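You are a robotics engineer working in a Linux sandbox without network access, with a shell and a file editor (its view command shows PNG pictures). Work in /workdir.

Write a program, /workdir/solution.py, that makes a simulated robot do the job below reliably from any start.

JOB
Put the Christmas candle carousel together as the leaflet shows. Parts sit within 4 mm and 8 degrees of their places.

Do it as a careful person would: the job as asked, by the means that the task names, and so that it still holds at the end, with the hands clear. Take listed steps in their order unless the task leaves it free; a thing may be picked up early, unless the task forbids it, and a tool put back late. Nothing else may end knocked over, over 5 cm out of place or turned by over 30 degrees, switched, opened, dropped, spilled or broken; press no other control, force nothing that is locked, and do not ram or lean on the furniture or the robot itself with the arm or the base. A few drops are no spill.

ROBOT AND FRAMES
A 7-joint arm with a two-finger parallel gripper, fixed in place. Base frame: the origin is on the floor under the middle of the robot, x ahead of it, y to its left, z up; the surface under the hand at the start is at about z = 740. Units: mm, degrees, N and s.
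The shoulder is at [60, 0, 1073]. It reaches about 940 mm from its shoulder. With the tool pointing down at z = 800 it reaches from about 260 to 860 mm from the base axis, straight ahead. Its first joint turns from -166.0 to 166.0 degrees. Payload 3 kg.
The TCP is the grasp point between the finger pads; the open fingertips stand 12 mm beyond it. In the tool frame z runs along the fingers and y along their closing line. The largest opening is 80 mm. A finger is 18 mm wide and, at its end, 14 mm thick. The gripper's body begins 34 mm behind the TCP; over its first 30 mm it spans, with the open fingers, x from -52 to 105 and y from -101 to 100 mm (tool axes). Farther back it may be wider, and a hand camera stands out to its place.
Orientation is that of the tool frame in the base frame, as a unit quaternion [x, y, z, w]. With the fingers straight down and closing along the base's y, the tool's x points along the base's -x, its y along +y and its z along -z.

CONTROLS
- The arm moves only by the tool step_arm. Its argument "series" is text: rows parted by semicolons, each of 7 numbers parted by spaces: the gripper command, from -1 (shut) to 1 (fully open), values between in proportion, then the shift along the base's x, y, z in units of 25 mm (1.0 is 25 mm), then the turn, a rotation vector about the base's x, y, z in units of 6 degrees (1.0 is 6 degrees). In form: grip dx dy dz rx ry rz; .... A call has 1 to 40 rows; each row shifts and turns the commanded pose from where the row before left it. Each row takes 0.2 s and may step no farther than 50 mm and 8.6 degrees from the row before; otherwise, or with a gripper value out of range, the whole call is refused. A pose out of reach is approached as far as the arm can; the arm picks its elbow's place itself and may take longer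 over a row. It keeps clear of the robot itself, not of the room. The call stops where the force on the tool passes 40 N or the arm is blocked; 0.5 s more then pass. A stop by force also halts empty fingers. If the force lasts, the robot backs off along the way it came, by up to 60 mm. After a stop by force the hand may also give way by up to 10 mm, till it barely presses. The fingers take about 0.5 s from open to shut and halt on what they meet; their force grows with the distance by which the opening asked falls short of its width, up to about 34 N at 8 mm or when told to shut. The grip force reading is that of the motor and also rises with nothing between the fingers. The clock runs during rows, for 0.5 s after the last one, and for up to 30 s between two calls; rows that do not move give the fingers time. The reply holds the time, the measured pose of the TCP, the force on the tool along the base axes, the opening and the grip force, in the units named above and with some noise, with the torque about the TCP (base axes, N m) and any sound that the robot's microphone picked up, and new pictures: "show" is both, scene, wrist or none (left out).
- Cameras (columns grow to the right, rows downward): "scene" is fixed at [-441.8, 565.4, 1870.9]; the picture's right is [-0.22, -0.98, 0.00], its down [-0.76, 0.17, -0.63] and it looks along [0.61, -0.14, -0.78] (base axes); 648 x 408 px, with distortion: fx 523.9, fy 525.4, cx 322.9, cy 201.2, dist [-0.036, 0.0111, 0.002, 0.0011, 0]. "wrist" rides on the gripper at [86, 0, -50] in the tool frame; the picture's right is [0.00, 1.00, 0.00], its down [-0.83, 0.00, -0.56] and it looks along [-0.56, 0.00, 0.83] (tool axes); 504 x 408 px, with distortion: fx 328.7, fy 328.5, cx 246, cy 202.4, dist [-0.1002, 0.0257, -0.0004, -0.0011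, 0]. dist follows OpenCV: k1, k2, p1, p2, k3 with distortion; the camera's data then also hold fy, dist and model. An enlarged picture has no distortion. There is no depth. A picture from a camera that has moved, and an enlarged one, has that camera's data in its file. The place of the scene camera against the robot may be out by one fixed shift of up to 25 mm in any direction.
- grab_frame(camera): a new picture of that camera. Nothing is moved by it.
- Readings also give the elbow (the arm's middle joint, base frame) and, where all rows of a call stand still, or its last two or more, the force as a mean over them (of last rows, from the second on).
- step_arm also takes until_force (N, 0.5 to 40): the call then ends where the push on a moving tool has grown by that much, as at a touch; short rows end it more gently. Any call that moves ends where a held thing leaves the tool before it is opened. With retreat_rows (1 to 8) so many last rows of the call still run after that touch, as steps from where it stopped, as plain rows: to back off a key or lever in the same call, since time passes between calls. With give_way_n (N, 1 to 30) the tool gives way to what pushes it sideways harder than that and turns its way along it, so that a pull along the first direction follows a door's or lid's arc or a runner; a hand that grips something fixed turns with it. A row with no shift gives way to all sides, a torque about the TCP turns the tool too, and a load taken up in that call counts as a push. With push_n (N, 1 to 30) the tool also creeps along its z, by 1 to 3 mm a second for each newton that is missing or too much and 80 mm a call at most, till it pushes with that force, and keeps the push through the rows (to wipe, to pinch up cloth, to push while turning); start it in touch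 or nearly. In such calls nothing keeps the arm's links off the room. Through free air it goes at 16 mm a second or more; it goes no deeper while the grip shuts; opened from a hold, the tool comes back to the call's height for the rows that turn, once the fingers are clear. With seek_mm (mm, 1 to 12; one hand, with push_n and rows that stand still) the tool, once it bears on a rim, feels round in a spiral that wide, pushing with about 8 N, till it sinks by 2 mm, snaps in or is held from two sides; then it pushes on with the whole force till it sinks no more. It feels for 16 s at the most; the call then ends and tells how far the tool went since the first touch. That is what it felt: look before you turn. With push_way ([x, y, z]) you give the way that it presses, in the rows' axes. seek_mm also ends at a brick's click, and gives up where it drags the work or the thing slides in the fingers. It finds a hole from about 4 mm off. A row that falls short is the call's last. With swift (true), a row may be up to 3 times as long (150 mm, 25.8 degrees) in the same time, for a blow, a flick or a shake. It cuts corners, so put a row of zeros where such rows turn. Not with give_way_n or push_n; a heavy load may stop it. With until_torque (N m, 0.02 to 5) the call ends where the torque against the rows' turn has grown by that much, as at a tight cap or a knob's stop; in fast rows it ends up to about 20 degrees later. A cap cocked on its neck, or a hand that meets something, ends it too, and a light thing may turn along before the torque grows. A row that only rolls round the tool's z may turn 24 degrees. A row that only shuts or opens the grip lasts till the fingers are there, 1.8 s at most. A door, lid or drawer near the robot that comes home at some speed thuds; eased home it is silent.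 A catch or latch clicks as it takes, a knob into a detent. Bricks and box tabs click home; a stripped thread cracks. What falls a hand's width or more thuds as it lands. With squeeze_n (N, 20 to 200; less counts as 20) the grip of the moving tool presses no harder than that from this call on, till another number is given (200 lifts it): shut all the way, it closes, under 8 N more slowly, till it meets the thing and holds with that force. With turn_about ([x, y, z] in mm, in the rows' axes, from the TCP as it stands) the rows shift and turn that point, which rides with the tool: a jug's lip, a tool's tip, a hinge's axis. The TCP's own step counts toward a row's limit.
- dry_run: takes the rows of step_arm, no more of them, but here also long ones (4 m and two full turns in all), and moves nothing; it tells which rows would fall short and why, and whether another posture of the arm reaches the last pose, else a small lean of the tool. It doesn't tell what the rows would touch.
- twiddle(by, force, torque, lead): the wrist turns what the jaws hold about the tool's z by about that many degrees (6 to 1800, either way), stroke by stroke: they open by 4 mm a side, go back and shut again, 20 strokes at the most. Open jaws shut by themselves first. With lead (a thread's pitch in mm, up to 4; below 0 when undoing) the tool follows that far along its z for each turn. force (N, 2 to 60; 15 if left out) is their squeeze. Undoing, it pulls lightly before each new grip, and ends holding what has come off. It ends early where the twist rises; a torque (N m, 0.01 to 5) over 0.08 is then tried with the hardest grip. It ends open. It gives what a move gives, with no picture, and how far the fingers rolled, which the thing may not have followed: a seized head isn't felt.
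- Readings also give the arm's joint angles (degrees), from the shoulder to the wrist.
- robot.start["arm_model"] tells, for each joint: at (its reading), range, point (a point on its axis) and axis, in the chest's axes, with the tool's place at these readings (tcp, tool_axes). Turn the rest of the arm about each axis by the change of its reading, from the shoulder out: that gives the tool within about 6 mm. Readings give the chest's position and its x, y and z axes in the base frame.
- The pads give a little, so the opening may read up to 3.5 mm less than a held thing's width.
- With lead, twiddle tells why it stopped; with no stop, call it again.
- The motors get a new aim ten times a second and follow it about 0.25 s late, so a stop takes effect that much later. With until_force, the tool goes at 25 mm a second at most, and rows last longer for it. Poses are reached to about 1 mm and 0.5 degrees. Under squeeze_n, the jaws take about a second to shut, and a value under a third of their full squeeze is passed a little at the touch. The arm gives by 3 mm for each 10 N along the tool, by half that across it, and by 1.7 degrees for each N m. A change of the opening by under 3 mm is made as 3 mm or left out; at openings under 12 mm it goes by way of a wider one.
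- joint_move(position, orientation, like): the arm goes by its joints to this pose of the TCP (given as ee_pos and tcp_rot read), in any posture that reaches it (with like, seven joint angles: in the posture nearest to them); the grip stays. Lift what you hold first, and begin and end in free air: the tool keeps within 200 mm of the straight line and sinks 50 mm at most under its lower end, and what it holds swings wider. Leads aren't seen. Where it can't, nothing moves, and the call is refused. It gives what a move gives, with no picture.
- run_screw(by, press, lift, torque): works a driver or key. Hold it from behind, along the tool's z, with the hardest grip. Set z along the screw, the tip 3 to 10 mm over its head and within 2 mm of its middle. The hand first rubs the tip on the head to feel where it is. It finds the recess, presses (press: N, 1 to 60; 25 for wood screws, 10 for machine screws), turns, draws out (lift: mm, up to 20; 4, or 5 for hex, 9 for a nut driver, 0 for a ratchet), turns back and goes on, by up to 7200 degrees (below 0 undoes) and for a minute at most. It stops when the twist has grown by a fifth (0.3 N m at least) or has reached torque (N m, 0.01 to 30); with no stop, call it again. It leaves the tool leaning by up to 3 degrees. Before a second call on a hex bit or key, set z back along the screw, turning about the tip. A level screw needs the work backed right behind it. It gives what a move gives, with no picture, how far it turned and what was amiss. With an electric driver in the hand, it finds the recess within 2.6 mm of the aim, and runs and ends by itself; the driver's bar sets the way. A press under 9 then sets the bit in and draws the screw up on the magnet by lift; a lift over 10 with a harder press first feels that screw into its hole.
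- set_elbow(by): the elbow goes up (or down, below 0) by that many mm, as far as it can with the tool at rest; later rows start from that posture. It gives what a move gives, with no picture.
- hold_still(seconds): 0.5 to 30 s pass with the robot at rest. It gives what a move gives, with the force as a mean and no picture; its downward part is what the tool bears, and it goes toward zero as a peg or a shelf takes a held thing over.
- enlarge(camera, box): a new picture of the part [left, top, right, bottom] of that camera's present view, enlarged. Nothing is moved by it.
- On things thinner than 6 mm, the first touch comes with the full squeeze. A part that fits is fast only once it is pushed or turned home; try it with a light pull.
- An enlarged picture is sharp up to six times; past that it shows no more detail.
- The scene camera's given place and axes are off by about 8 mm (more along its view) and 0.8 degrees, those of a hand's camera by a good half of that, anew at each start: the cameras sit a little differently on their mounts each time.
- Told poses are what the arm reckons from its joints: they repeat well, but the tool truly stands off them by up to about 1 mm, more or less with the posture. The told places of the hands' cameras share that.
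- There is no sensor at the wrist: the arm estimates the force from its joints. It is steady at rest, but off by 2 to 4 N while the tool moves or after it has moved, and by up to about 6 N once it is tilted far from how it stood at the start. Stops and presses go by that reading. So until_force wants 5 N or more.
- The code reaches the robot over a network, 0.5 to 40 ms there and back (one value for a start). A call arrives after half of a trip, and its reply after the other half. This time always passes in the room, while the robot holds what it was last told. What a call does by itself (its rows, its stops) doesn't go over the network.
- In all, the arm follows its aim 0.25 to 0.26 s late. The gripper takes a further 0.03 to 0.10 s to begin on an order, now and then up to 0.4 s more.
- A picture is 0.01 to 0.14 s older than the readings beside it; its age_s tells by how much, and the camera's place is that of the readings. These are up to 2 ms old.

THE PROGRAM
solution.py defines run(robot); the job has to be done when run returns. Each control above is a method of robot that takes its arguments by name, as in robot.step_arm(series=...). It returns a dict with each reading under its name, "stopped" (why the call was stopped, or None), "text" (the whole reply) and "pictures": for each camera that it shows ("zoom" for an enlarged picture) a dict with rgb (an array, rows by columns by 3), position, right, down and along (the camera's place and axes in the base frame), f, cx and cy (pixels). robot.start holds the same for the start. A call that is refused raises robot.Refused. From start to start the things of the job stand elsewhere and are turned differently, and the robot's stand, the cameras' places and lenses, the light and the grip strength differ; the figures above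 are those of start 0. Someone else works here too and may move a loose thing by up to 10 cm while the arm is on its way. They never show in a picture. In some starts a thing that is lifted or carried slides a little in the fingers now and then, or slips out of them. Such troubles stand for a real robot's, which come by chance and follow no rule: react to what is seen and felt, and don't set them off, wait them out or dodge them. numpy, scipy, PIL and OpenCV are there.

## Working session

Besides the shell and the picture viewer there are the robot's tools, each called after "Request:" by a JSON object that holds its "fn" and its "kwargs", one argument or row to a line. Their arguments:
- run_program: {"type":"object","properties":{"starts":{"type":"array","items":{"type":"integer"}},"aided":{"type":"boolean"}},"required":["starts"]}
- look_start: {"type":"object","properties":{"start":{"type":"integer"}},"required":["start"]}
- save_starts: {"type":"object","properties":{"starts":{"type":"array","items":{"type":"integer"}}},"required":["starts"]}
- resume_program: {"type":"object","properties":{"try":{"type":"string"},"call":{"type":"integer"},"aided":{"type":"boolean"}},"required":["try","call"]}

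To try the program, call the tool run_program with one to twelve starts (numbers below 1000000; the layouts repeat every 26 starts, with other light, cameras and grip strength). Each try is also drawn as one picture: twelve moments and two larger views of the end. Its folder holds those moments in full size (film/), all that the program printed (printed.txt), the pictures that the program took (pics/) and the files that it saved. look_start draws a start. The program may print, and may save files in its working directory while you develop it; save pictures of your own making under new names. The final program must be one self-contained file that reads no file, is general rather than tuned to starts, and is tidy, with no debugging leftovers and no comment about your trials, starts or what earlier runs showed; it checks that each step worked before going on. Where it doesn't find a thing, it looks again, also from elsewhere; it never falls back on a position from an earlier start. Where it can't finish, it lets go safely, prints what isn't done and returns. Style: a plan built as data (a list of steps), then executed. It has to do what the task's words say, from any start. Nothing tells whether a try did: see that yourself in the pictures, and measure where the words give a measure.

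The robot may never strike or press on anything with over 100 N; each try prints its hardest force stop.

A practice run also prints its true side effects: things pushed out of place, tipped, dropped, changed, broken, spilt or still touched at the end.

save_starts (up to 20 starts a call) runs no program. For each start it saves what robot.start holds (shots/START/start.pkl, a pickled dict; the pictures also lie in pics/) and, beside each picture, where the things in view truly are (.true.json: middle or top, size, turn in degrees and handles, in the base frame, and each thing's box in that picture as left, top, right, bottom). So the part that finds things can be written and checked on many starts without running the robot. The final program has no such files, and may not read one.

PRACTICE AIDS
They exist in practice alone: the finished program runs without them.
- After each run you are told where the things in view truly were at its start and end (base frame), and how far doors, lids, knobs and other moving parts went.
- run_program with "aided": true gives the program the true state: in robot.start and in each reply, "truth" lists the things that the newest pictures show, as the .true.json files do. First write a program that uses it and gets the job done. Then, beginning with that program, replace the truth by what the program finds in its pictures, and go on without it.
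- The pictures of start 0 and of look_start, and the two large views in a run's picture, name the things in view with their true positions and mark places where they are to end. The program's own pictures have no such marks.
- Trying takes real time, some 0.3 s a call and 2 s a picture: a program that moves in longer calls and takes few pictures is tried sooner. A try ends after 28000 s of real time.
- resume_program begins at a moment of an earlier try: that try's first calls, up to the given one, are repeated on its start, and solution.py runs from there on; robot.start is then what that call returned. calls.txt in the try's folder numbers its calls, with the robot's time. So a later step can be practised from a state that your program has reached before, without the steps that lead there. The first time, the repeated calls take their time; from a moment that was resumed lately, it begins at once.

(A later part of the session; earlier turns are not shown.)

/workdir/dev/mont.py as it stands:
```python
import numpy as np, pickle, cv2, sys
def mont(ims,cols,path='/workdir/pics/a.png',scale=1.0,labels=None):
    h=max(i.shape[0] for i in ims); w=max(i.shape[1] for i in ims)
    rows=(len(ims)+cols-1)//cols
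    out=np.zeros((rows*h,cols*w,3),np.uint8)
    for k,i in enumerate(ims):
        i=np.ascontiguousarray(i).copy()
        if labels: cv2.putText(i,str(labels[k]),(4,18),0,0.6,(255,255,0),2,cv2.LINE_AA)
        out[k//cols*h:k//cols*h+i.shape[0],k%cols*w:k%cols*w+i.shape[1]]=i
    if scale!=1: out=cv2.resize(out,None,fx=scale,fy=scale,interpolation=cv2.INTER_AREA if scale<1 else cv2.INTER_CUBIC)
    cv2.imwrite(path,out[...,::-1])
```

Request:
{"fn": "run_program", "kwargs": {
  "starts": [12,13,14,15,16,17,18,20,21,23,24,25],
  "aided": true
}}

```text
start 12: the program ran to its end; ended at 1482 s after 849 calls; force stops 0; side effects: none; picture: runs/020_start12/film.png
truly, at the start (base frame, mm): carousel base middle [534.0, 356.0, 768.0], turned -46.0 degrees; carousel turntable middle [485.0, 601.0, 813.0], turned -120.0 degrees; wooden tree middle [573.0, 697.0, 769.0], turned 24.0 degrees; wooden tree middle [623.0, 577.0, 769.0], turned -6.0 degrees; wooden snowman middle [474.0, 213.0, 764.0], turned 150.0 degrees; carousel post middle [255.0, 587.0, 811.0], turned -42.0 degrees; carousel candle middle [338.0, 513.0, 781.0], turned -42.0 degrees; carousel post middle [296.0, 550.0, 811.0], turned -42.0 degrees; carousel candle middle [379.0, 477.0, 781.0], turned -42.0 degrees; carousel bridge middle [236.0, 460.0, 746.0], turned -64.0 degrees; fan hub middle [806.0, 290.0, 762.0], turned 125.0 degrees; fan vane middle [771.0, -57.0, 751.0], turned -14.0 degrees; fan vane middle [689.0, 442.0, 752.0], turned -124.0 degrees; fan vane middle [927.0, 182.0, 752.0], turned -77.0 degrees; fan vane middle [786.0, 158.0, 764.0], turned 40.0 degrees; fan vane middle [654.0, 29.0, 752.0], turned 127.0 degrees
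truly, at the end (base frame, mm): carousel base middle [533.0, 356.0, 768.0], turned -46.0 degrees; carousel turntable middle [533.0, 356.0, 837.0], turned -105.0 degrees; wooden tree middle [501.0, 347.0, 801.0], turned -51.0 degrees; wooden tree middle [542.0, 389.0, 801.0], turned -157.0 degrees; wooden snowman middle [558.0, 332.0, 796.0], turned 104.0 degrees; carousel post middle [585.0, 303.0, 813.0], turned -121.0 degrees; carousel candle middle [589.0, 410.0, 799.0], turned -14.0 degrees; carousel post middle [482.0, 409.0, 813.0], turned -106.0 degrees; carousel candle middle [476.0, 302.0, 799.0], turned -73.0 degrees; carousel bridge middle [533.0, 355.0, 857.0], turned -46.0 degrees; fan hub middle [533.0, 356.0, 908.0], turned 134.0 degrees; fan vane middle [476.0, 342.0, 903.0], turned -166.0 degrees; fan vane middle [492.0, 398.0, 905.0], turned 134.0 degrees; fan vane middle [985.0, 237.0, 752.0], turned -1.0 degrees; fan vane middle [590.0, 370.0, 906.0], turned 14.0 degrees; fan vane middle [516.0, 299.0, 902.0], turned -106.0 degrees
 849 END cpu 463.64 wall 2808.78 | ['Not done: vane'] | flags: ['472 something has been moved', '656 the vane could not be gripped', '667 no vane can be taken', '673 no vane can be taken', '679 no vane can be taken', '685 no vane can be taken']

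start 13: the program ran to its end; ended at 833 s after 671 calls; force stops 0; side effects: none; picture: runs/020_start13/film.png
truly, at the start (base frame, mm): carousel base middle [430.0, 386.0, 768.0], turned -46.0 degrees; carousel turntable middle [337.0, 581.0, 813.0], turned -73.0 degrees; wooden tree middle [230.0, 681.0, 769.0], turned 68.0 degrees; wooden tree middle [311.0, 753.0, 769.0], turned -123.0 degrees; wooden snowman middle [474.0, 1.0, 764.0], turned -129.0 degrees; carousel post middle [130.0, 562.0, 811.0], turned -47.0 degrees; carousel candle middle [205.0, 481.0, 781.0], turned -47.0 degrees; carousel post middle [167.0, 522.0, 811.0], turned -47.0 degrees; carousel candle middle [243.0, 440.0, 781.0], turned -47.0 degrees; carousel bridge middle [139.0, 405.0, 746.0], turned 113.0 degrees; fan hub middle [526.0, 56.0, 762.0], turned -180.0 degrees; fan vane middle [264.0, 276.0, 751.0], turned -20.0 degrees; fan vane middle [585.0, 233.0, 764.0], turned 45.0 degrees; fan vane middle [472.0, 137.0, 752.0], turned 57.0 degrees; fan vane middle [835.0, 27.0, 752.0], turned 2.0 degrees; fan vane middle [824.0, 164.0, 751.0], turned 56.0 degrees
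truly, at the end (base frame, mm): carousel base middle [430.0, 386.0, 768.0], turned -46.0 degrees; carousel turntable middle [430.0, 386.0, 837.0], turned -105.0 degrees; wooden tree middle [439.0, 419.0, 801.0], turned 38.0 degrees; wooden tree middle [397.0, 376.0, 801.0], turned -138.0 degrees; wooden snowman middle [454.0, 361.0, 796.0], turned -144.0 degrees; carousel post middle [378.0, 439.0, 813.0], turned -46.0 degrees; carousel candle middle [485.0, 440.0, 799.0], turned 46.0 degrees; carousel post middle [481.0, 333.0, 813.0], turned -121.0 degrees; carousel candle middle [373.0, 331.0, 799.0], turned -75.0 degrees; carousel bridge middle [429.0, 385.0, 857.0], turned 134.0 degrees; fan hub middle [430.0, 385.0, 907.0], turned -162.0 degrees; fan vane middle [486.0, 404.0, 904.0], turned 18.0 degrees; fan vane middle [442.0, 443.0, 904.0], turned 78.0 degrees; fan vane middle [474.0, 346.0, 904.0], turned -42.0 degrees; fan vane middle [374.0, 367.0, 904.0], turned -162.0 degrees; fan vane middle [386.0, 425.0, 904.0], turned 138.0 degrees
 671 END cpu 103.46 wall 1722.63 | ['The carousel is put together.'] | flags: ['373 something has been moved']

start 14: the program ran to its end; ended at 657 s after 444 calls; force stops 0; side effects: none; picture: runs/020_start14/film.png
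truly, at the start (base frame, mm): carousel base middle [413.0, 469.0, 768.0], turned -128.0 degrees; carousel turntable middle [360.0, 698.0, 813.0], turned 29.0 degrees; wooden tree middle [54.0, 571.0, 769.0], turned -47.0 degrees; wooden tree middle [253.0, 736.0, 769.0], turned -44.0 degrees; wooden snowman middle [508.0, 242.0, 764.0], turned -141.0 degrees; carousel post middle [80.0, 689.0, 811.0], turned -46.0 degrees; carousel candle middle [157.0, 610.0, 781.0], turned -46.0 degrees; carousel post middle [118.0, 650.0, 811.0], turned -46.0 degrees; carousel candle middle [196.0, 570.0, 781.0], turned -46.0 degrees; carousel bridge middle [183.0, 460.0, 746.0], turned 148.0 degrees; fan hub middle [439.0, 147.0, 762.0], turned 67.0 degrees; fan vane middle [693.0, 408.0, 752.0], turned -141.0 degrees; fan vane middle [793.0, 90.0, 752.0], turned -53.0 degrees; fan vane middle [505.0, 614.0, 752.0], turned 120.0 degrees; fan vane middle [645.0, 479.0, 751.0], turned -37.0 degrees; fan vane middle [755.0, 344.0, 752.0], turned -98.0 degrees
truly, at the end (base frame, mm): carousel base middle [413.0, 469.0, 768.0], turned -128.0 degrees; carousel turntable middle [413.0, 469.0, 837.0], turned 53.0 degrees; wooden tree middle [400.0, 500.0, 801.0], turned -41.0 degrees; wooden tree middle [392.0, 442.0, 801.0], turned 127.0 degrees; wooden snowman middle [447.0, 464.0, 796.0], turned -150.0 degrees; carousel post middle [367.0, 410.0, 813.0], turned -82.0 degrees; carousel candle middle [474.0, 421.0, 799.0], turned -22.0 degrees; carousel post middle [458.0, 527.0, 813.0], turned -113.0 degrees; carousel candle middle [351.0, 516.0, 799.0], turned -22.0 degrees; carousel bridge middle [183.0, 460.0, 746.0], turned 148.0 degrees; fan hub middle [439.0, 147.0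, 762.0], turned 67.0 degrees; fan vane middle [693.0, 408.0, 752.0], turned -141.0 degrees; fan vane middle [793.0, 90.0, 752.0], turned -53.0 degrees; fan vane middle [435.0, 270.0, 751.0], turned 57.0 degrees; fan vane middle [592.0, 466.0, 752.0], turned 178.0 degrees; fan vane middle [755.0, 344.0, 752.0], turned -98.0 degrees
 444 END cpu 108.13 wall 1199.57 | ['Not done: bridge, hub, vane'] | flags: ['307 no bridge can be taken', '317 no bridge can be taken', '326 no bridge can be taken', '335 no bridge can be taken', '344 no bridge can be taken', '353 no bridge can be taken']

start 15: the program ran to its end; ended at 1683 s after 956 calls; force stops 0; side effects: none; picture: runs/020_start15/film.png
truly, at the start (base frame, mm): carousel base middle [430.0, 396.0, 768.0], turned -45.0 degrees; carousel turntable middle [352.0, 614.0, 813.0], turned 88.0 degrees; wooden tree middle [219.0, 803.0, 769.0], turned -26.0 degrees; wooden tree middle [234.0, 694.0, 769.0], turned 31.0 degrees; wooden snowman middle [467.0, 223.0, 764.0], turned 154.0 degrees; carousel post middle [144.0, 636.0, 811.0], turned -48.0 degrees; carousel candle middle [218.0, 553.0, 781.0], turned -48.0 degrees; carousel post middle [181.0, 595.0, 811.0], turned -48.0 degrees; carousel candle middle [255.0, 512.0, 781.0], turned -48.0 degrees; carousel bridge middle [96.0, 485.0, 746.0], turned -34.0 degrees; fan hub middle [573.0, 10.0, 762.0], turned -135.0 degrees; fan vane middle [665.0, 306.0, 751.0], turned 37.0 degrees; fan vane middle [848.0, 301.0, 752.0], turned -48.0 degrees; fan vane middle [540.0, 517.0, 752.0], turned 129.0 degrees; fan vane middle [519.0, 118.0, 752.0], turned -57.0 degrees; fan vane middle [833.0, 124.0, 752.0], turned 90.0 degrees
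truly, at the end (base frame, mm): carousel base middle [430.0, 396.0, 768.0], turned -45.0 degrees; carousel turntable middle [430.0, 396.0, 837.0], turned 13.0 degrees; wooden tree middle [452.0, 371.0, 801.0], turned 123.0 degrees; wooden tree middle [439.0, 428.0, 801.0], turned -16.0 degrees; wooden snowman middle [396.0, 388.0, 796.0], turned -72.0 degrees; carousel post middle [378.0, 448.0, 813.0], turned -45.0 degrees; carousel candle middle [485.0, 451.0, 799.0], turned 48.0 degrees; carousel post middle [483.0, 344.0, 813.0], turned -120.0 degrees; carousel candle middle [375.0, 340.0, 799.0], turned -72.0 degrees; carousel bridge middle [429.0, 396.0, 857.0], turned 135.0 degrees; fan hub middle [429.0, 396.0, 908.0], turned -108.0 degrees; fan vane middle [411.0, 340.0, 902.0], turned -108.0 degrees; fan vane middle [469.0, 352.0, 904.0], turned -48.0 degrees; fan vane middle [540.0, 517.0, 752.0], turned 129.0 degrees; fan vane middle [390.0, 440.0, 905.0], turned 132.0 degrees; fan vane middle [487.0, 408.0, 906.0], turned 12.0 degrees
 956 END cpu 492.23 wall 3004.81 | ['Not done: vane'] | flags: ['585 something has been moved', '623 no vane can be taken', '634 no vane can be taken', '644 no vane can be taken', '654 no vane can be taken', '664 no vane can be taken']

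start 16: the program ran to its end; ended at 1322 s after 932 calls; force stops 0; side effects: none; picture: runs/020_start16/film.png
truly, at the start (base frame, mm): carousel base middle [476.0, 396.0, 768.0], turned -46.0 degrees; carousel turntable middle [386.0, 688.0, 813.0], turned -133.0 degrees; wooden tree middle [504.0, 567.0, 769.0], turned 164.0 degrees; wooden tree middle [249.0, 767.0, 769.0], turned 129.0 degrees; wooden snowman middle [671.0, 415.0, 764.0], turned 22.0 degrees; carousel post middle [192.0, 655.0, 811.0], turned -28.0 degrees; carousel candle middle [290.0, 602.0, 781.0], turned -28.0 degrees; carousel post middle [240.0, 629.0, 811.0], turned -28.0 degrees; carousel candle middle [338.0, 576.0, 781.0], turned -28.0 degrees; carousel bridge middle [294.0, 358.0, 746.0], turned 131.0 degrees; fan hub middle [515.0, 188.0, 762.0], turned -148.0 degrees; fan vane middle [767.0, 354.0, 751.0], turned -158.0 degrees; fan vane middle [775.0, 33.0, 751.0], turned 131.0 degrees; fan vane middle [589.0, 28.0, 752.0], turned -55.0 degrees; fan vane middle [837.0, 219.0, 751.0], turned -84.0 degrees; fan vane middle [655.0, 125.0, 752.0], turned -19.0 degrees
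truly, at the end (base frame, mm): carousel base middle [476.0, 395.0, 768.0], turned -46.0 degrees; carousel turntable middle [476.0, 395.0, 837.0], turned -105.0 degrees; wooden tree middle [485.0, 428.0, 801.0], turned 164.0 degrees; wooden tree middle [444.0, 386.0, 801.0], turned -50.0 degrees; wooden snowman middle [501.0, 371.0, 796.0], turned -23.0 degrees; carousel post middle [424.0, 448.0, 813.0], turned -33.0 degrees; carousel candle middle [532.0, 449.0, 799.0], turned 45.0 degrees; carousel post middle [528.0, 343.0, 813.0], turned -104.0 degrees; carousel candle middle [420.0, 341.0, 799.0], turned -74.0 degrees; carousel bridge middle [476.0, 395.0, 857.0], turned 134.0 degrees; fan hub middle [477.0, 395.0, 907.0], turned -107.0 degrees; fan vane middle [493.0, 452.0, 904.0], turned 73.0 degrees; fan vane middle [517.0, 352.0, 904.0], turned -47.0 degrees; fan vane middle [436.0, 438.0, 904.0], turned 133.0 degrees; fan vane middle [534.0, 409.0, 905.0], turned 13.0 degrees; fan vane middle [419.0, 382.0, 904.0], turned -167.0 degrees
 932 END cpu 650.52 wall 2956.56 | ['The carousel is put together.'] | flags: ['353 something has been moved', '449 STOP joint_move the held thing left th', '450 the vane slipped out of the fingers', '519 STOP joint_move the held thing left th', '520 the vane slipped out of the fingers', '706 the vane is not where it was']

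start 17: the program ran to its end; ended at 1134 s after 867 calls; force stops 1, the hardest at 40 N; side effects: none; picture: runs/020_start17/film.png
truly, at the start (base frame, mm): carousel base middle [405.0, 275.0, 768.0], turned -142.0 degrees; carousel turntable middle [239.0, 750.0, 813.0], turned 162.0 degrees; wooden tree middle [324.0, 625.0, 769.0], turned -145.0 degrees; wooden snowman middle [780.0, 166.0, 764.0], turned -124.0 degrees; carousel post middle [207.0, 548.0, 811.0], turned -50.0 degrees; carousel candle middle [279.0, 463.0, 781.0], turned -50.0 degrees; carousel post middle [243.0, 506.0, 811.0], turned -50.0 degrees; carousel candle middle [314.0, 421.0, 781.0], turned -50.0 degrees; carousel bridge middle [196.0, 390.0, 746.0], turned -34.0 degrees; fan hub middle [692.0, -25.0, 762.0], turned 84.0 degrees; fan vane middle [762.0, 276.0, 752.0], turned 58.0 degrees; fan vane middle [628.0, 385.0, 751.0], turned 72.0 degrees; fan vane middle [650.0, 258.0, 751.0], turned -61.0 degrees; fan vane middle [587.0, 77.0, 752.0], turned 95.0 degrees; fan vane middle [472.0, 125.0, 752.0], turned -142.0 degrees; fan vane middle [840.0, -79.0, 752.0], turned -157.0 degrees
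truly, at the end (base frame, mm): carousel base middle [404.0, 275.0, 768.0], turned -142.0 degrees; carousel turntable middle [404.0, 275.0, 837.0], turned 157.0 degrees; wooden tree middle [378.0, 255.0, 801.0], turned 57.0 degrees; wooden tree middle [400.0, 309.0, 801.0], turned 164.0 degrees; wooden snowman middle [436.0, 262.0, 796.0], turned -132.0 degrees; carousel post middle [346.0, 229.0, 813.0], turned -83.0 degrees; carousel candle middle [452.0, 214.0, 799.0], turned -34.0 degrees; carousel post middle [463.0, 321.0, 813.0], turned -113.0 degrees; carousel bridge middle [404.0, 275.0, 857.0], turned 38.0 degrees; fan hub middle [405.0, 275.0, 907.0], turned 101.0 degrees; fan vane middle [349.0, 295.0, 907.0], turned 161.0 degrees; fan vane middle [394.0, 333.0, 904.0], turned 101.0 degrees; fan vane middle [416.0, 217.0, 904.0], turned -79.0 degrees; fan vane middle [460.0, 256.0, 904.0], turned -19.0 degrees; fan vane middle [360.0, 237.0, 904.0], turned -139.0 degrees; fan vane middle [449.0, 314.0, 904.0], turned 41.0 degrees
 867 END cpu 224.80 wall 2347.80 | ['The carousel is put together.'] | flags: ['53 STOP step_arm stopped in row 1: the for', '333 the candle does not go in', '500 something has been moved']

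start 18: the program ran to its end; ended at 815 s after 656 calls; force stops 0; side effects: none; picture: runs/020_start18/film.png
truly, at the start (base frame, mm): carousel base middle [486.0, 328.0, 768.0], turned -40.0 degrees; carousel turntable middle [369.0, 596.0, 813.0], turned 146.0 degrees; wooden tree middle [265.0, 623.0, 769.0], turned -154.0 degrees; wooden tree middle [327.0, 714.0, 769.0], turned 16.0 degrees; wooden snowman middle [697.0, 322.0, 764.0], turned 116.0 degrees; carousel post middle [198.0, 533.0, 811.0], turned -36.0 degrees; carousel candle middle [288.0, 468.0, 781.0], turned -36.0 degrees; carousel post middle [242.0, 501.0, 811.0], turned -36.0 degrees; carousel candle middle [332.0, 435.0, 781.0], turned -36.0 degrees; carousel bridge middle [181.0, 443.0, 746.0], turned -52.0 degrees; fan hub middle [322.0, 266.0, 762.0], turned -131.0 degrees; fan vane middle [533.0, 46.0, 752.0], turned 96.0 degrees; fan vane middle [690.0, 41.0, 752.0], turned 133.0 degrees; fan vane middle [429.0, 147.0, 752.0], turned 157.0 degrees; fan vane middle [651.0, -73.0, 751.0], turned -65.0 degrees; fan vane middle [852.0, 6.0, 752.0], turned 58.0 degrees
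truly, at the end (base frame, mm): carousel base middle [485.0, 328.0, 768.0], turned -40.0 degrees; carousel turntable middle [486.0, 328.0, 837.0], turned 141.0 degrees; wooden tree middle [491.0, 362.0, 801.0], turned 167.0 degrees; wooden tree middle [454.0, 316.0, 801.0], turned 67.0 degrees; wooden snowman middle [512.0, 307.0, 796.0], turned 75.0 degrees; carousel post middle [542.0, 280.0, 813.0], turned -115.0 degrees; carousel post middle [429.0, 376.0, 813.0], turned -100.0 degrees; carousel candle middle [435.0, 268.0, 799.0], turned -82.0 degrees; carousel bridge middle [485.0, 328.0, 857.0], turned -40.0 degrees; fan hub middle [486.0, 328.0, 907.0], turned -165.0 degrees; fan vane middle [527.0, 286.0, 904.0], turned -45.0 degrees; fan vane middle [542.0, 344.0, 904.0], turned 15.0 degrees; fan vane middle [501.0, 385.0, 904.0], turned 75.0 degrees; fan vane middle [444.0, 370.0, 904.0], turned 135.0 degrees; fan vane middle [471.0, 271.0, 904.0], turned -105.0 degrees; fan vane middle [429.0, 313.0, 904.0], turned -165.0 degrees
 656 END cpu 108.16 wall 1680.50 | ['The carousel is put together.'] | flags: []

start 20: the program ran to its end; ended at 738 s after 604 calls; force stops 0; side effects: none; picture: runs/020_start20/film.png
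truly, at the start (base frame, mm): carousel base middle [420.0, 430.0, 768.0], turned -62.0 degrees; carousel turntable middle [380.0, 690.0, 813.0], turned 150.0 degrees; wooden tree middle [284.0, 731.0, 769.0], turned -163.0 degrees; wooden tree middle [119.0, 739.0, 769.0], turned 17.0 degrees; wooden snowman middle [655.0, 381.0, 764.0], turned -9.0 degrees; carousel post middle [161.0, 668.0, 811.0], turned -27.0 degrees; carousel candle middle [260.0, 618.0, 781.0], turned -27.0 degrees; carousel post middle [210.0, 643.0, 811.0], turned -27.0 degrees; carousel candle middle [309.0, 592.0, 781.0], turned -27.0 degrees; carousel bridge middle [242.0, 367.0, 746.0], turned 134.0 degrees; fan hub middle [501.0, 200.0, 762.0], turned -146.0 degrees; fan vane middle [560.0, 319.0, 764.0], turned 43.0 degrees; fan vane middle [547.0, 79.0, 752.0], turned -76.0 degrees; fan vane middle [631.0, 243.0, 764.0], turned 43.0 degrees; fan vane middle [738.0, 213.0, 752.0], turned 28.0 degrees; fan vane middle [726.0, 8.0, 752.0], turned -60.0 degrees
truly, at the end (base frame, mm): carousel base middle [419.0, 430.0, 768.0], turned -62.0 degrees; carousel turntable middle [420.0, 430.0, 837.0], turned 119.0 degrees; wooden tree middle [386.0, 431.0, 801.0], turned -29.0 degrees; wooden tree middle [437.0, 459.0, 801.0], turned -45.0 degrees; wooden snowman middle [436.0, 400.0, 796.0], turned -70.0 degrees; carousel post middle [385.0, 495.0, 813.0], turned -48.0 degrees; carousel candle middle [488.0, 466.0, 799.0], turned 28.0 degrees; carousel post middle [454.0, 364.0, 813.0], turned -32.0 degrees; carousel candle middle [350.0, 393.0, 799.0], turned -61.0 degrees; carousel bridge middle [420.0, 429.0, 857.0], turned 118.0 degrees; fan hub middle [419.0, 430.0, 907.0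], turned -121.0 degrees; fan vane middle [389.0, 379.0, 904.0], turned -121.0 degrees; fan vane middle [360.0, 431.0, 904.0], turned 179.0 degrees; fan vane middle [450.0, 480.0, 904.0], turned 59.0 degrees; fan vane middle [392.0, 482.0, 905.0], turned 119.0 degrees; fan vane middle [448.0, 378.0, 904.0], turned -61.0 degrees
 604 END cpu 89.67 wall 1534.20 | ['The carousel is put together.'] | flags: []

start 21: the program ran to its end; ended at 879 s after 692 calls; force stops 0; side effects: none; picture: runs/020_start21/film.png
truly, at the start (base frame, mm): carousel base middle [417.0, 417.0, 768.0], turned -45.0 degrees; carousel turntable middle [374.0, 645.0, 813.0], turned -50.0 degrees; wooden tree middle [272.0, 719.0, 769.0], turned 157.0 degrees; wooden tree middle [-2.0, 670.0, 769.0], turned 102.0 degrees; wooden snowman middle [500.0, 82.0, 764.0], turned 81.0 degrees; carousel post middle [110.0, 668.0, 811.0], turned -40.0 degrees; carousel candle middle [194.0, 596.0, 781.0], turned -40.0 degrees; carousel post middle [152.0, 632.0, 811.0], turned -40.0 degrees; carousel candle middle [236.0, 560.0, 781.0], turned -40.0 degrees; carousel bridge middle [118.0, 505.0, 746.0], turned -69.0 degrees; fan hub middle [369.0, 238.0, 762.0], turned 111.0 degrees; fan vane middle [608.0, 310.0, 752.0], turned 35.0 degrees; fan vane middle [823.0, 113.0, 751.0], turned -68.0 degrees; fan vane middle [777.0, 296.0, 752.0], turned -26.0 degrees; fan vane middle [645.0, 425.0, 752.0], turned 93.0 degrees; fan vane middle [533.0, 194.0, 752.0], turned 114.0 degrees
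truly, at the end (base frame, mm): carousel base middle [417.0, 417.0, 768.0], turned -45.0 degrees; carousel turntable middle [417.0, 417.0, 837.0], turned -104.0 degrees; wooden tree middle [425.0, 450.0, 801.0], turned 127.0 degrees; wooden tree middle [384.0, 408.0, 801.0], turned 148.0 degrees; wooden snowman middle [442.0, 393.0, 796.0], turned 51.0 degrees; carousel post middle [470.0, 365.0, 813.0], turned -120.0 degrees; carousel candle middle [472.0, 472.0, 799.0], turned 46.0 degrees; carousel post middle [364.0, 469.0, 813.0], turned -30.0 degrees; carousel candle middle [362.0, 362.0, 799.0], turned -74.0 degrees; carousel bridge middle [417.0, 417.0, 857.0], turned -45.0 degrees; fan hub middle [417.0, 417.0, 907.0], turned 133.0 degrees; fan vane middle [435.0, 473.0, 907.0], turned 73.0 degrees; fan vane middle [474.0, 430.0, 904.0], turned 13.0 degrees; fan vane middle [457.0, 373.0, 906.0], turned -47.0 degrees; fan vane middle [377.0, 460.0, 904.0], turned 133.0 degrees; fan vane middle [360.0, 404.0, 904.0], turned -167.0 degrees
 692 END cpu 139.63 wall 1762.22 | ['The carousel is put together.'] | flags: []

start 23: the program ran to its end; ended at 924 s after 703 calls; force stops 0; side effects: none; picture: runs/020_start23/film.png
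truly, at the start (base frame, mm): carousel base middle [488.0, 347.0, 768.0], turned -45.0 degrees; carousel turntable middle [388.0, 536.0, 813.0], turned 131.0 degrees; wooden tree middle [183.0, 721.0, 769.0], turned 20.0 degrees; wooden tree middle [277.0, 758.0, 769.0], turned -48.0 degrees; wooden snowman middle [272.0, 319.0, 764.0], turned 47.0 degrees; carousel post middle [179.0, 550.0, 811.0], turned -36.0 degrees; carousel candle middle [269.0, 484.0, 781.0], turned -36.0 degrees; carousel post middle [224.0, 517.0, 811.0], turned -36.0 degrees; carousel candle middle [313.0, 452.0, 781.0], turned -36.0 degrees; carousel bridge middle [139.0, 440.0, 746.0], turned 158.0 degrees; fan hub middle [712.0, 368.0, 762.0], turned 87.0 degrees; fan vane middle [591.0, 487.0, 752.0], turned 82.0 degrees; fan vane middle [768.0, -61.0, 752.0], turned -47.0 degrees; fan vane middle [454.0, 161.0, 752.0], turned -27.0 degrees; fan vane middle [742.0, 259.0, 751.0], turned -163.0 degrees; fan vane middle [836.0, 131.0, 752.0], turned 152.0 degrees
truly, at the end (base frame, mm): carousel base middle [487.0, 347.0, 768.0], turned -45.0 degrees; carousel turntable middle [488.0, 346.0, 837.0], turned 137.0 degrees; wooden tree middle [496.0, 379.0, 801.0], turned -9.0 degrees; wooden tree middle [455.0, 337.0, 801.0], turned -47.0 degrees; wooden snowman middle [513.0, 323.0, 796.0], turned -27.0 degrees; carousel post middle [540.0, 294.0, 813.0], turned -120.0 degrees; carousel candle middle [542.0, 402.0, 799.0], turned -14.0 degrees; carousel post middle [435.0, 399.0, 813.0], turned -15.0 degrees; carousel candle middle [432.0, 291.0, 799.0], turned -74.0 degrees; carousel bridge middle [487.0, 347.0, 857.0], turned 135.0 degrees; fan hub middle [488.0, 346.0,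 907.0], turned 77.0 degrees; fan vane middle [501.0, 404.0, 904.0], turned 77.0 degrees; fan vane middle [475.0, 289.0, 904.0], turned -103.0 degrees; fan vane middle [544.0, 364.0, 904.0], turned 17.0 degrees; fan vane middle [445.0, 387.0, 904.0], turned 137.0 degrees; fan vane middle [431.0, 329.0, 904.0], turned -163.0 degrees
 703 END cpu 151.68 wall 1824.69 | ['The carousel is put together.'] | flags: ['98 the turntable is not where it was', '395 something has been moved']

start 24: the program ran to its end; ended at 895 s after 694 calls; force stops 0; side effects: none; picture: runs/020_start24/film.png
truly, at the start (base frame, mm): carousel base middle [684.0, 113.0, 768.0], turned -84.0 degrees; carousel turntable middle [726.0, 343.0, 813.0], turned 162.0 degrees; wooden tree middle [537.0, 211.0, 769.0], turned -97.0 degrees; wooden tree middle [635.0, 464.0, 769.0], turned -111.0 degrees; wooden snowman middle [447.0, -328.0, 764.0], turned 29.0 degrees; carousel post middle [540.0, 463.0, 811.0], turned -90.0 degrees; carousel candle middle [540.0, 352.0, 781.0], turned -90.0 degrees; carousel post middle [540.0, 408.0, 811.0], turned -90.0 degrees; carousel candle middle [540.0, 297.0, 781.0], turned -90.0 degrees; carousel bridge middle [440.0, 417.0, 746.0], turned -99.0 degrees; fan hub middle [467.0, -78.0, 762.0], turned -30.0 degrees; fan vane middle [504.0, 42.0, 752.0], turned -179.0 degrees; fan vane middle [638.0, -108.0, 752.0], turned -101.0 degrees; fan vane middle [459.0, -178.0, 751.0], turned -36.0 degrees; fan vane middle [779.0, -194.0, 752.0], turned -28.0 degrees; fan vane middle [694.0, -316.0, 752.0], turned -177.0 degrees
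truly, at the end (base frame, mm): carousel base middle [683.0, 113.0, 768.0], turned -84.0 degrees; carousel turntable middle [683.0, 113.0, 837.0], turned 96.0 degrees; wooden tree middle [687.0, 79.0, 801.0], turned 180.0 degrees; wooden tree middle [710.0, 133.0, 801.0], turned -164.0 degrees; wooden snowman middle [652.0, 126.0, 796.0], turned -100.0 degrees; carousel post middle [676.0, 186.0, 813.0], turned -84.0 degrees; carousel candle middle [761.0, 120.0, 799.0], turned 8.0 degrees; carousel post middle [690.0, 39.0, 813.0], turned -174.0 degrees; carousel candle middle [605.0, 105.0, 799.0], turned -113.0 degrees; carousel bridge middle [684.0, 112.0, 857.0], turned -84.0 degrees; fan hub middle [683.0, 113.0, 907.0], turned -25.0 degrees; fan vane middle [689.0, 54.0, 904.0], turned -85.0 degrees; fan vane middle [678.0, 171.0, 904.0], turned 95.0 degrees; fan vane middle [737.0, 88.0, 904.0], turned -25.0 degrees; fan vane middle [731.0, 147.0, 904.0], turned 35.0 degrees; fan vane middle [635.0, 78.0, 904.0], turned -145.0 degrees
 694 END cpu 150.30 wall 1848.42 | ['The carousel is put together.'] | flags: ['48 something has been moved', '333 the hub is not where it was']

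start 25: the program ran to its end; ended at 1035 s after 309 calls; force stops 0; side effects: none; picture: runs/020_start25/film.png
truly, at the start (base frame, mm): carousel base middle [513.0, 452.0, 768.0], turned 49.0 degrees; carousel turntable middle [378.0, 659.0, 813.0], turned -125.0 degrees; wooden tree middle [389.0, 830.0, 769.0], turned 37.0 degrees; wooden tree middle [87.0, 599.0, 769.0], turned -80.0 degrees; wooden snowman middle [458.0, 301.0, 764.0], turned -99.0 degrees; carousel post middle [148.0, 642.0, 811.0], turned -46.0 degrees; carousel candle middle [225.0, 562.0, 781.0], turned -46.0 degrees; carousel post middle [186.0, 602.0, 811.0], turned -46.0 degrees; carousel candle middle [262.0, 522.0, 781.0], turned -46.0 degrees; carousel bridge middle [234.0, 429.0, 746.0], turned -35.0 degrees; fan hub middle [625.0, 140.0, 762.0], turned -178.0 degrees; fan vane middle [696.0, 47.0, 752.0], turned 154.0 degrees; fan vane middle [728.0, 420.0, 752.0], turned -11.0 degrees; fan vane middle [525.0, 215.0, 752.0], turned -144.0 degrees; fan vane middle [765.0, 286.0, 751.0], turned -72.0 degrees; fan vane middle [806.0, 200.0, 764.0], turned 39.0 degrees
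truly, at the end (base frame, mm): carousel base middle [513.0, 452.0, 768.0], turned 49.0 degrees; carousel turntable middle [513.0, 452.0, 837.0], turned 168.0 degrees; wooden tree middle [389.0, 830.0, 769.0], turned 37.0 degrees; wooden tree middle [546.0, 446.0, 801.0], turned 163.0 degrees; wooden snowman middle [490.0, 427.0, 796.0], turned 70.0 degrees; carousel post middle [148.0, 642.0, 811.0], turned -46.0 degrees; carousel candle middle [225.0, 562.0, 781.0], turned -46.0 degrees; carousel post middle [186.0, 602.0, 811.0], turned -46.0 degrees; carousel candle middle [262.0, 522.0, 781.0], turned -46.0 degrees; carousel bridge middle [234.0, 429.0, 746.0], turned -35.0 degrees; fan hub middle [625.0, 140.0, 762.0], turned -178.0 degrees; fan vane middle [696.0, 47.0, 752.0], turned 154.0 degrees; fan vane middle [728.0, 420.0, 752.0], turned -11.0 degrees; fan vane middle [525.0, 215.0, 752.0], turned -144.0 degrees; fan vane middle [765.0, 286.0, 751.0], turned -72.0 degrees; fan vane middle [806.0, 200.0, 764.0], turned 39.0 degrees
 309 END cpu 796.96 wall 2292.51 | ['Not done: tree, candle, post, bridge, hub, vane'] | flags: ['125 no tree can be taken', '136 no tree can be taken', '145 no tree can be taken', '154 no tree can be taken', '163 no tree can be taken', '172 no tree can be taken']
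```

```bash
cd /workdir/dev && cat lg lib.py | head -80; echo; ./lg 020_start17 30 70 170; echo ------; ./lg 020_start14 255 320 190
```

```text
#!/bin/bash
# lg RUN_START from to
awk -v a=$2 -v b=$3 '$1>=a && $1<=b' /workdir/runs/$1/log.txt | grep -v ' find ' | awk '/look #/{printf "%s ",$3; next}{print}' | cut -c1-${4:-135}
import pickle, time, sys, os
from mont import mont
_D=os.path.dirname(os.path.abspath(__file__))
for _f in ('p0_head','p1_shapes','p2_see','p3_arm','p4_world','p5_plan','p6_job'):
    if os.path.exists(f'{_D}/{_f}.py'): exec(compile(open(f'{_D}/{_f}.py').read(),f'{_D}/{_f}.py','exec'))
np.set_printoptions(precision=2,suppress=True,linewidth=200)
def draw(view,items,k=2,cover=True):
    im=cv2.resize(view.rgb,None,fx=k,fy=k,interpolation=cv2.INTER_CUBIC)
    for i,(s,p) in enumerate(items):
        P,_=view.outline(s,p,[c for j,c in enumerate(items) if j!=i] if cover else [])
        for u in view.project(apply(p,P)): cv2.circle(im,tuple(np.round((u+.5)*k-.5).astype(int)),1 if k>1.5 else 0,[(0,255,0),(255,0,255),(0,255,255),(255,255,0)][i%4],-1)
    return im
def load(s):
    d=pickle.load(open(f'/workdir/runs/014_start{s}/shots.pkl','rb')); T=[]
    for t in d['truth']:
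        if not any(u['centre']==t['centre'] for u in T): T.append(t)
    return d,T,[View(x['pic'],x['pose'],x['opening']) for x in d['S']]
SH={'carousel base':(BASE,28.3),'carousel turntable':(TURNTABLE,73.5),'wooden tree':(TREE,29),'wooden snowman':(SNOWMAN,24.5),'carousel post':(POST,52),'carousel candle':(CANDLE,35),'carousel bridge':(BRIDGE,6),'fan hub':(HUB,22.3),'fan vane':(VANE,0)}
def truth_pose(t):
    sh,h=SH[t['name']]
    if sh is not VANE: return sh,shift(*t['centre'])@turn(Z,t['yaw'])@shift(z=-h)
    a=t['tilt']; R=turn(Y,-9.2)@turn(X,-90) if a>85 else turn(Y,-6.6)@turn(X,-79.7) if a>60 else turn(X,-28) if a>15 else turn(Y,a)
    return sh,shift(*t['centre'])@turn(Z,t['yaw'])@R@shift(-37.5,0,-2.5)
NOTES=[]
def fmt(a):
    if isinstance(a,np.ndarray) and a.shape==(4,4):
        y,p,r=Rotation.from_matrix(a[:3,:3]).as_euler('ZYX',degrees=True) if abs(a[2,0])<.9999 else (bearing(a[:3,2]),90,0)
        return f'({a[0,3]:.1f} {a[1,3]:.1f} {a[2,3]:.1f}|{y:.1f} {p:.1f} {r:.1f})'
    if isinstance(a,np.ndarray): return str(np.round(a,2))
    return f'{a:.2f}' if isinstance(a,(float,np.floating)) else str(a)
def note(*a): NOTES.append(' '.join(map(fmt,a)))
def check(W,T):
    out=[]
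    for t in T:
        sh,P=truth_pose(t); c=[x for x in W.things if x.shape is sh]
        if not c: out.append(f"MISS {t['name']}"); continue
        x=min(c,key=lambda x:np.linalg.norm(x.middle-apply(P,sh.middle))); e=np.linalg.norm(x.middle-apply(P,sh.middle))
        a=min(angle_between(P,x.pose@turn(Z,k*360/x.kind.fold)) for k in range(x.kind.fold)) if x.kind.fold!=ROUND else abs(lean(P)-lean(x.pose))
        if e>2.2 or a>3: out.append(f"{x.kind.name}@{t['centre'][:2]} t{t['tilt']} e{e:.1f} a{a:.0f}")
    return out
def topview(W,hl=(),k=.6,tools=()):
    im=np.full((int(1100*k),int(1600*k),3),40,np.uint8); px=lambda p:np.c_[(950-p[:,1])*k,(1050-p[:,0])*k].astype(int)
    for t in W.things:
        for u in px(t.cloud): cv2.circle(im,tuple(u),0,(255,80,80) if t in hl else (200,200,160) if t.holder is None else (120,200,255),-1)
    for T,o in tools:
        for b in hand(o): cv2.polylines(im,[cv2.convexHull(px(apply(T,list(product(*b)))))],True,(0,255,0))
    cv2.circle(im,tuple(px(np.array([[60,0]]))[0]),int(796*k),(90,90,90)); cv2.circle(im,tuple(px(np.array([[60,0]]))[0]),5,(255,255,0))
    return im
class Run:
    def __init__(s,name):
        import glob
        s.dir=glob.glob(f'/workdir/runs/{name}')[0]; d=pickle.load(open(s.dir+'/shots.pkl','rb')); s.shots=d['shots']; s.top=d['top']; s.start=d['start']
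    def world(s,i):
        x=s.shots[i]; W=World(); W.top,W.tint,W.mount=s.top,x['tint'],x['mount']; W.things=[Thing(KINDS[n],p) for n,p,h in x['things']]
        for t,(n,p,h) in zip(W.things,x['things']):
            if isinstance(h,int): t.attach(W.things[h])
        return W
    def view(s,i,mount=None):
        x=s.shots[i]; p=dict(x['pic']); p['rgb']=cv2.imdecode(p['rgb'],1); v=View(p,x['pose'],x['opening']); v.pose=v.pose@(x['mount'] if mount is None else mount)
        return s.world(i).take_in(v) if x['tint'] is not None else v
    def job(s,i):
        class R: pass
        r=R(); r.start=dict(s.start); x=s.shots[i]; j=Job.__new__(Job); j.arm=Arm(r); j.world=s.world(i); j.planner=Planner(j.arm,j.world); j.load=j.grip=j.held=None; j.examined=[]
        j.arm.now=dict(r.start,ee_pos=x['pose'][:3,3],tcp_rot=Rotation.from_matrix(x['pose'][:3,:3]).as_quat(),opening=x['opening']); j.arm.now['joint angles']=x['joints']; j.arm.aim=x['pose']
        for t,(n,p,h) in zip(j.world.things,x['things']):
            if h=='hand': t.attach(j.arm); j.load=t; j.held=t.local
        return j
    def show(s,idx,k=1.3,cols=3,over=True):
        mont([(draw(s.view(i),s.world(i).cover() if over else [],k))[::-1,::-1] for i in idx],cols,labels=list(idx))
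def at(name,calls,k=1.2):
    r=Run(name); out=[]
    for c in calls:
        i=min(range(len(r.shots)),key=lambda i:abs(r.shots[i]['call']-c)); j=r.job(i)
        im=draw(r.view(i),[(t.shape,t.pose) for t in j.world.things],k)[::-1,::-1].copy(); cv2.putText(im,f'{name[4:]} #{i} c{r.shots[i]["call"]}',(4,16),0,.55,(255,255,0),2); out.append(im)
    return out

#9 #10 #11 #12 #13   45 calibrate [ 2.1 -1.  -2.4  0.2 -0.   0.5] 0.75
  45 move vane 2.40 10.74 (618.9 348.4 745.4|72.0 -6.9 -80.0) tool (636.9 409.6 767.7|-102.6 0.0 157.3)
#14   50   sight vane (618.9 349.1 745.5|71.8 -6.8 -79.1) 0.80 290
  53 STOP step_arm stopped in row 1: the force on the tool passed its limit at 40 N (the readings are from after the stop); the commanded pose is now the measured one [63
  53   gripped 2.10 (637.3 411.5 770.5|-102.7 0.0 157.1)
  57   sight vane (644.7 343.5 811.1|72.0 -6.6 -79.3) 0.16 264
  57   slid (0.9 -4.0 -4.6|3.1 -1.9 -11.8) 0.47
#15   62   sight vane (625.2 384.6 791.8|149.7 -9.5 -91.9) 0.48 298
  62   slid (1.0 0.2 -0.1|-1.4 -0.0 -4.2) 0.70
#16   67 move vane 8.80 13.34 (628.6 287.9 745.2|-60.9 -6.9 -80.0) tool (615.7 280.5 753.5|-150.9 0.0 -180.0)
------
#49  255   sight base (412.4 469.0 739.9|52.2 0.0 0.0) 0.81 543
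 255   sight candle (474.2 421.3 763.4|7.2 1.0 0.0) 0.80 89
 255   seat 0.12 1.04
 255   seat 0.12 1.04
 255   seat 0.12 1.04
 255 move post 19 0.01 (79.8 689.0 758.8|134.4 -0.0 -0.2) tool (79.6 688.8 844.8|-90.6 0.2 -179.9)
#50  261   sight post (78.9 688.6 758.8|134.4 -0.1 -0.1) 0.79 310
 264   gripped 18.20 (78.4 688.3 845.4|-90.6 0.2 -179.9)
 268   sight post (79.5 688.7 828.0|89.0 -0.3 -0.8) 0.79 308
#51  273   sight post (366.3 410.3 811.2|52.3 0.3 0.2) 0.83 311
#52  273   sight base (411.9 468.8 739.9|52.2 0.0 0.0) 0.75 1051
 276   sight post (366.6 410.3 786.5|52.2 0.2 0.2) 0.82 306
#53  276   sight base (412.4 468.7 739.9|52.3 0.0 0.0) 0.72 1072
 278   inserted 0.43 [0 0] [0.4 2.6 1.2] (366.9 410.8 849.2|-127.5 -0.3 179.1)
#54  283   sight base (412.5 468.9 739.9|52.2 0.0 0.0) 0.75 987
 283   sight post (366.7 410.4 760.9|52.2 -0.2 0.0) 0.81 305
 283   seat 0.51 0.24
 283   seat 0.51 0.24
 283   seat 0.51 0.24
 283 move post 19 0.11 (118.1 649.8 758.7|134.4 -0.1 -0.0) tool (118.2 649.7 844.7|-90.6 0.1 179.9)
#55  287   sight post (117.6 649.3 758.7|134.4 -0.1 -0.1) 0.77 311
 290   gripped 18.20 (117.2 649.3 844.7|-90.6 0.2 179.8)
 294   sight post (118.2 649.4 828.1|89.1 -0.3 -0.6) 0.79 307
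#56  297   sight post (457.3 527.9 810.9|22.8 -0.5 0.2) 0.84 297
#57  297   sight base (412.3 469.0 739.9|52.2 0.0 0.0) 0.80 476
 300   sight post (457.9 527.1 786.3|22.2 -0.0 -0.1) 0.84 306
#58  300   sight base (412.6 469.2 739.9|52.2 0.0 0.0) 0.80 366
 302   inserted -0.24 [0 0] [-0.2  1.7  0.3] (458.3 527.7 847.6|-157.7 -0.2 179.4)
#59  307   sight base (412.5 469.1 739.9|52.0 0.0 0.0) 0.76 444
 307   sight post (457.5 527.5 761.1|22.0 -0.2 0.1) 0.86 311
 307   seat 0.61 0.27
 307   seat 0.61 0.27
 307   seat 0.61 0.27
 307 TROUBLE no bridge can be taken
#60 #61 #62  317 follow (412.2 468.4 739.9|52.1 0.0 0.0) 0.76 1692
 317 TROUBLE no bridge can be taken
#63 
```

```bash
cd /workdir/dev && ./lg 020_start25 30 135 170 | grep -v look; echo ------; ./lg 020_start12 620 670 190
```

```text
#9 #10 #11 #12 #13   44 calibrate [ 4.2 -2.5 -3.2 -0.1 -0.2  0.1] 0.75
  44 move turntable 8 0.16 (377.3 660.1 739.8|-5.7 0.2 0.1) tool (377.7 659.8 864.8|-80.7 0.1 179.9)
#14   48   sight turntable (378.2 659.8 739.6|-5.5 0.1 0.2) 0.75 657
  51   gripped 8.00 (378.2 659.2 865.4|-80.3 0.2 179.9)
  55   sight turntable (378.2 659.1 808.9|-5.5 0.1 0.1) 0.80 831
#15   59   sight turntable (511.3 453.3 831.8|-71.3 0.4 -0.2) 0.76 828
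#16   59   sight base (512.3 452.9 739.7|48.6 0.0 0.0) 0.70 552
  62   sight turntable (512.9 452.9 806.5|-71.3 0.2 -0.0) 0.77 845
#17   62   sight base (512.4 452.6 739.7|48.6 0.0 0.0) 0.75 695
  64   inserted -0.41 [0 0] [ 1.4 -0.6 -1. ] (512.8 452.6 889.8|-146.2 0.0 -179.7)
#18   69   sight base (512.4 452.5 739.7|48.6 0.0 0.0) 0.74 739
  69   sight turntable (512.8 452.4 763.4|-71.5 0.2 0.1) 0.76 655
  69   seat 0.50 0.20
  69   seat 0.50 0.19
  69   seat 0.50 0.19
  69 move snowman 21 2.15 (457.4 301.8 739.7|-0.0 0.1 -0.1) tool (457.5 301.8 777.7|-150.0 -12.2 -180.0)
#19   74   sight snowman (457.2 300.7 739.7|-0.0 0.2 -0.1) 0.72 187
  77   gripped 19.40 (457.4 301.3 777.7|-150.0 -12.0 179.9)
  81   sight snowman (455.7 300.7 809.3|30.0 1.2 0.3) 0.61 215
#20   86   sight snowman (490.0 427.5 816.0|-162.0 0.3 -0.1) 0.64 218
#21   86   sight turntable (513.0 452.5 763.7|-71.3 -0.0 0.3) 0.76 720
  89   sight snowman (489.6 427.3 791.6|-161.3 -0.5 -0.3) 0.61 217
#22   89   sight turntable (513.1 452.5 763.7|-71.4 -0.0 0.3) 0.76 660
  91   inserted 0.61 [0 0] [-0.7  0.1  1.8] (490.0 427.0 811.0|18.8 -11.7 179.8)
#23   96   sight turntable (513.0 452.7 763.7|-71.5 0.3 -0.4) 0.81 655
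  96   sight snowman (490.9 427.4 771.5|-161.5 0.7 0.2) 0.72 186
  96   seat 0.57 1.11
  96   seat 0.57 1.11
  96   seat 0.57 1.11
  96 move tree 24 2.64 (86.2 599.8 739.9|-0.0 -0.0 0.1) tool (86.2 599.7 770.9|-30.0 -24.0 -179.9)
#24  102   sight tree (87.0 599.5 739.8|0.0 0.2 0.2) 0.78 133
 105   gripped 21.70 (87.2 600.0 771.6|-30.1 -23.9 -179.9)
 109   sight tree (86.9 599.9 808.5|150.0 -0.2 -0.1) 0.88 94
#25  115   sight tree (546.5 446.4 816.4|33.6 0.2 0.3) 0.82 94
#26  115   sight turntable (512.8 452.1 763.7|-71.9 0.2 0.0) 0.81 680
 118   sight tree (545.8 445.7 791.5|33.1 -0.2 -0.0) 0.80 94
#27  118   sight turntable (512.7 452.3 763.7|-71.8 0.2 0.1) 0.79 608
 120   inserted 0.24 [0 0] [-0.3  0.7  0.7] (546.0 445.9 804.6|-147.0 -23.7 -179.9)
#28  125   sight turntable (512.4 452.3 763.7|-71.9 0.2 0.1) 0.82 686
 125   sight tree (545.7 446.0 771.4|33.1 -0.5 0.2) 0.71 131
 125   seat 0.78 0.41
 125   seat 0.78 0.41
 125   seat 0.78 0.41
 125 TROUBLE no tree can be taken
#29 #30 
------
#115  623   sight vane (704.4 258.9 755.3|-137.2 -0.4 -28.6) 0.72 227
 626   gripped 9.00 (711.4 248.5 778.0|-131.5 -10.2 151.8)
 630   sight vane (727.1 234.5 817.3|-137.0 -0.6 -28.0) 0.63 215
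#116  636   sight vane (546.8 339.5 953.2|-46.5 -0.9 0.2) 0.65 218
#117  639   sight vane (547.9 339.7 928.4|-46.6 -0.9 1.9) 0.62 216
#118  641   inserted 0.31 [0 0] [-0.6 -0.1  2.8] (548.8 338.5 936.9|-46.9 -13.1 -176.9)
#119  646   sight hub (532.8 356.1 885.5|13.6 -1.2 1.6) 0.76 997
 646   sight vane (546.8 339.5 903.1|-45.8 4.3 0.5) 0.76 234
 646   seat 0.73 3.81
 646   seat 0.73 3.81
 646   seat 0.73 3.81
 646 move vane 8.80 18.90 (917.0 216.3 745.8|-77.8 -9.4 -90.0) tool (907.9 214.4 756.5|12.2 -36.0 180.0)
#120  651   sight vane (916.2 217.1 746.2|-77.6 -8.9 -90.1) 0.82 293
 654   gripped 0.60 (907.1 214.9 756.9|12.7 -36.0 179.9)
 656 TROUBLE the vane could not be gripped
#121 #122 #123  667 follow (534.8 356.5 740.8|132.3 0.0 0.0) 0.00 0
 667 TROUBLE no vane can be taken
#124 
```

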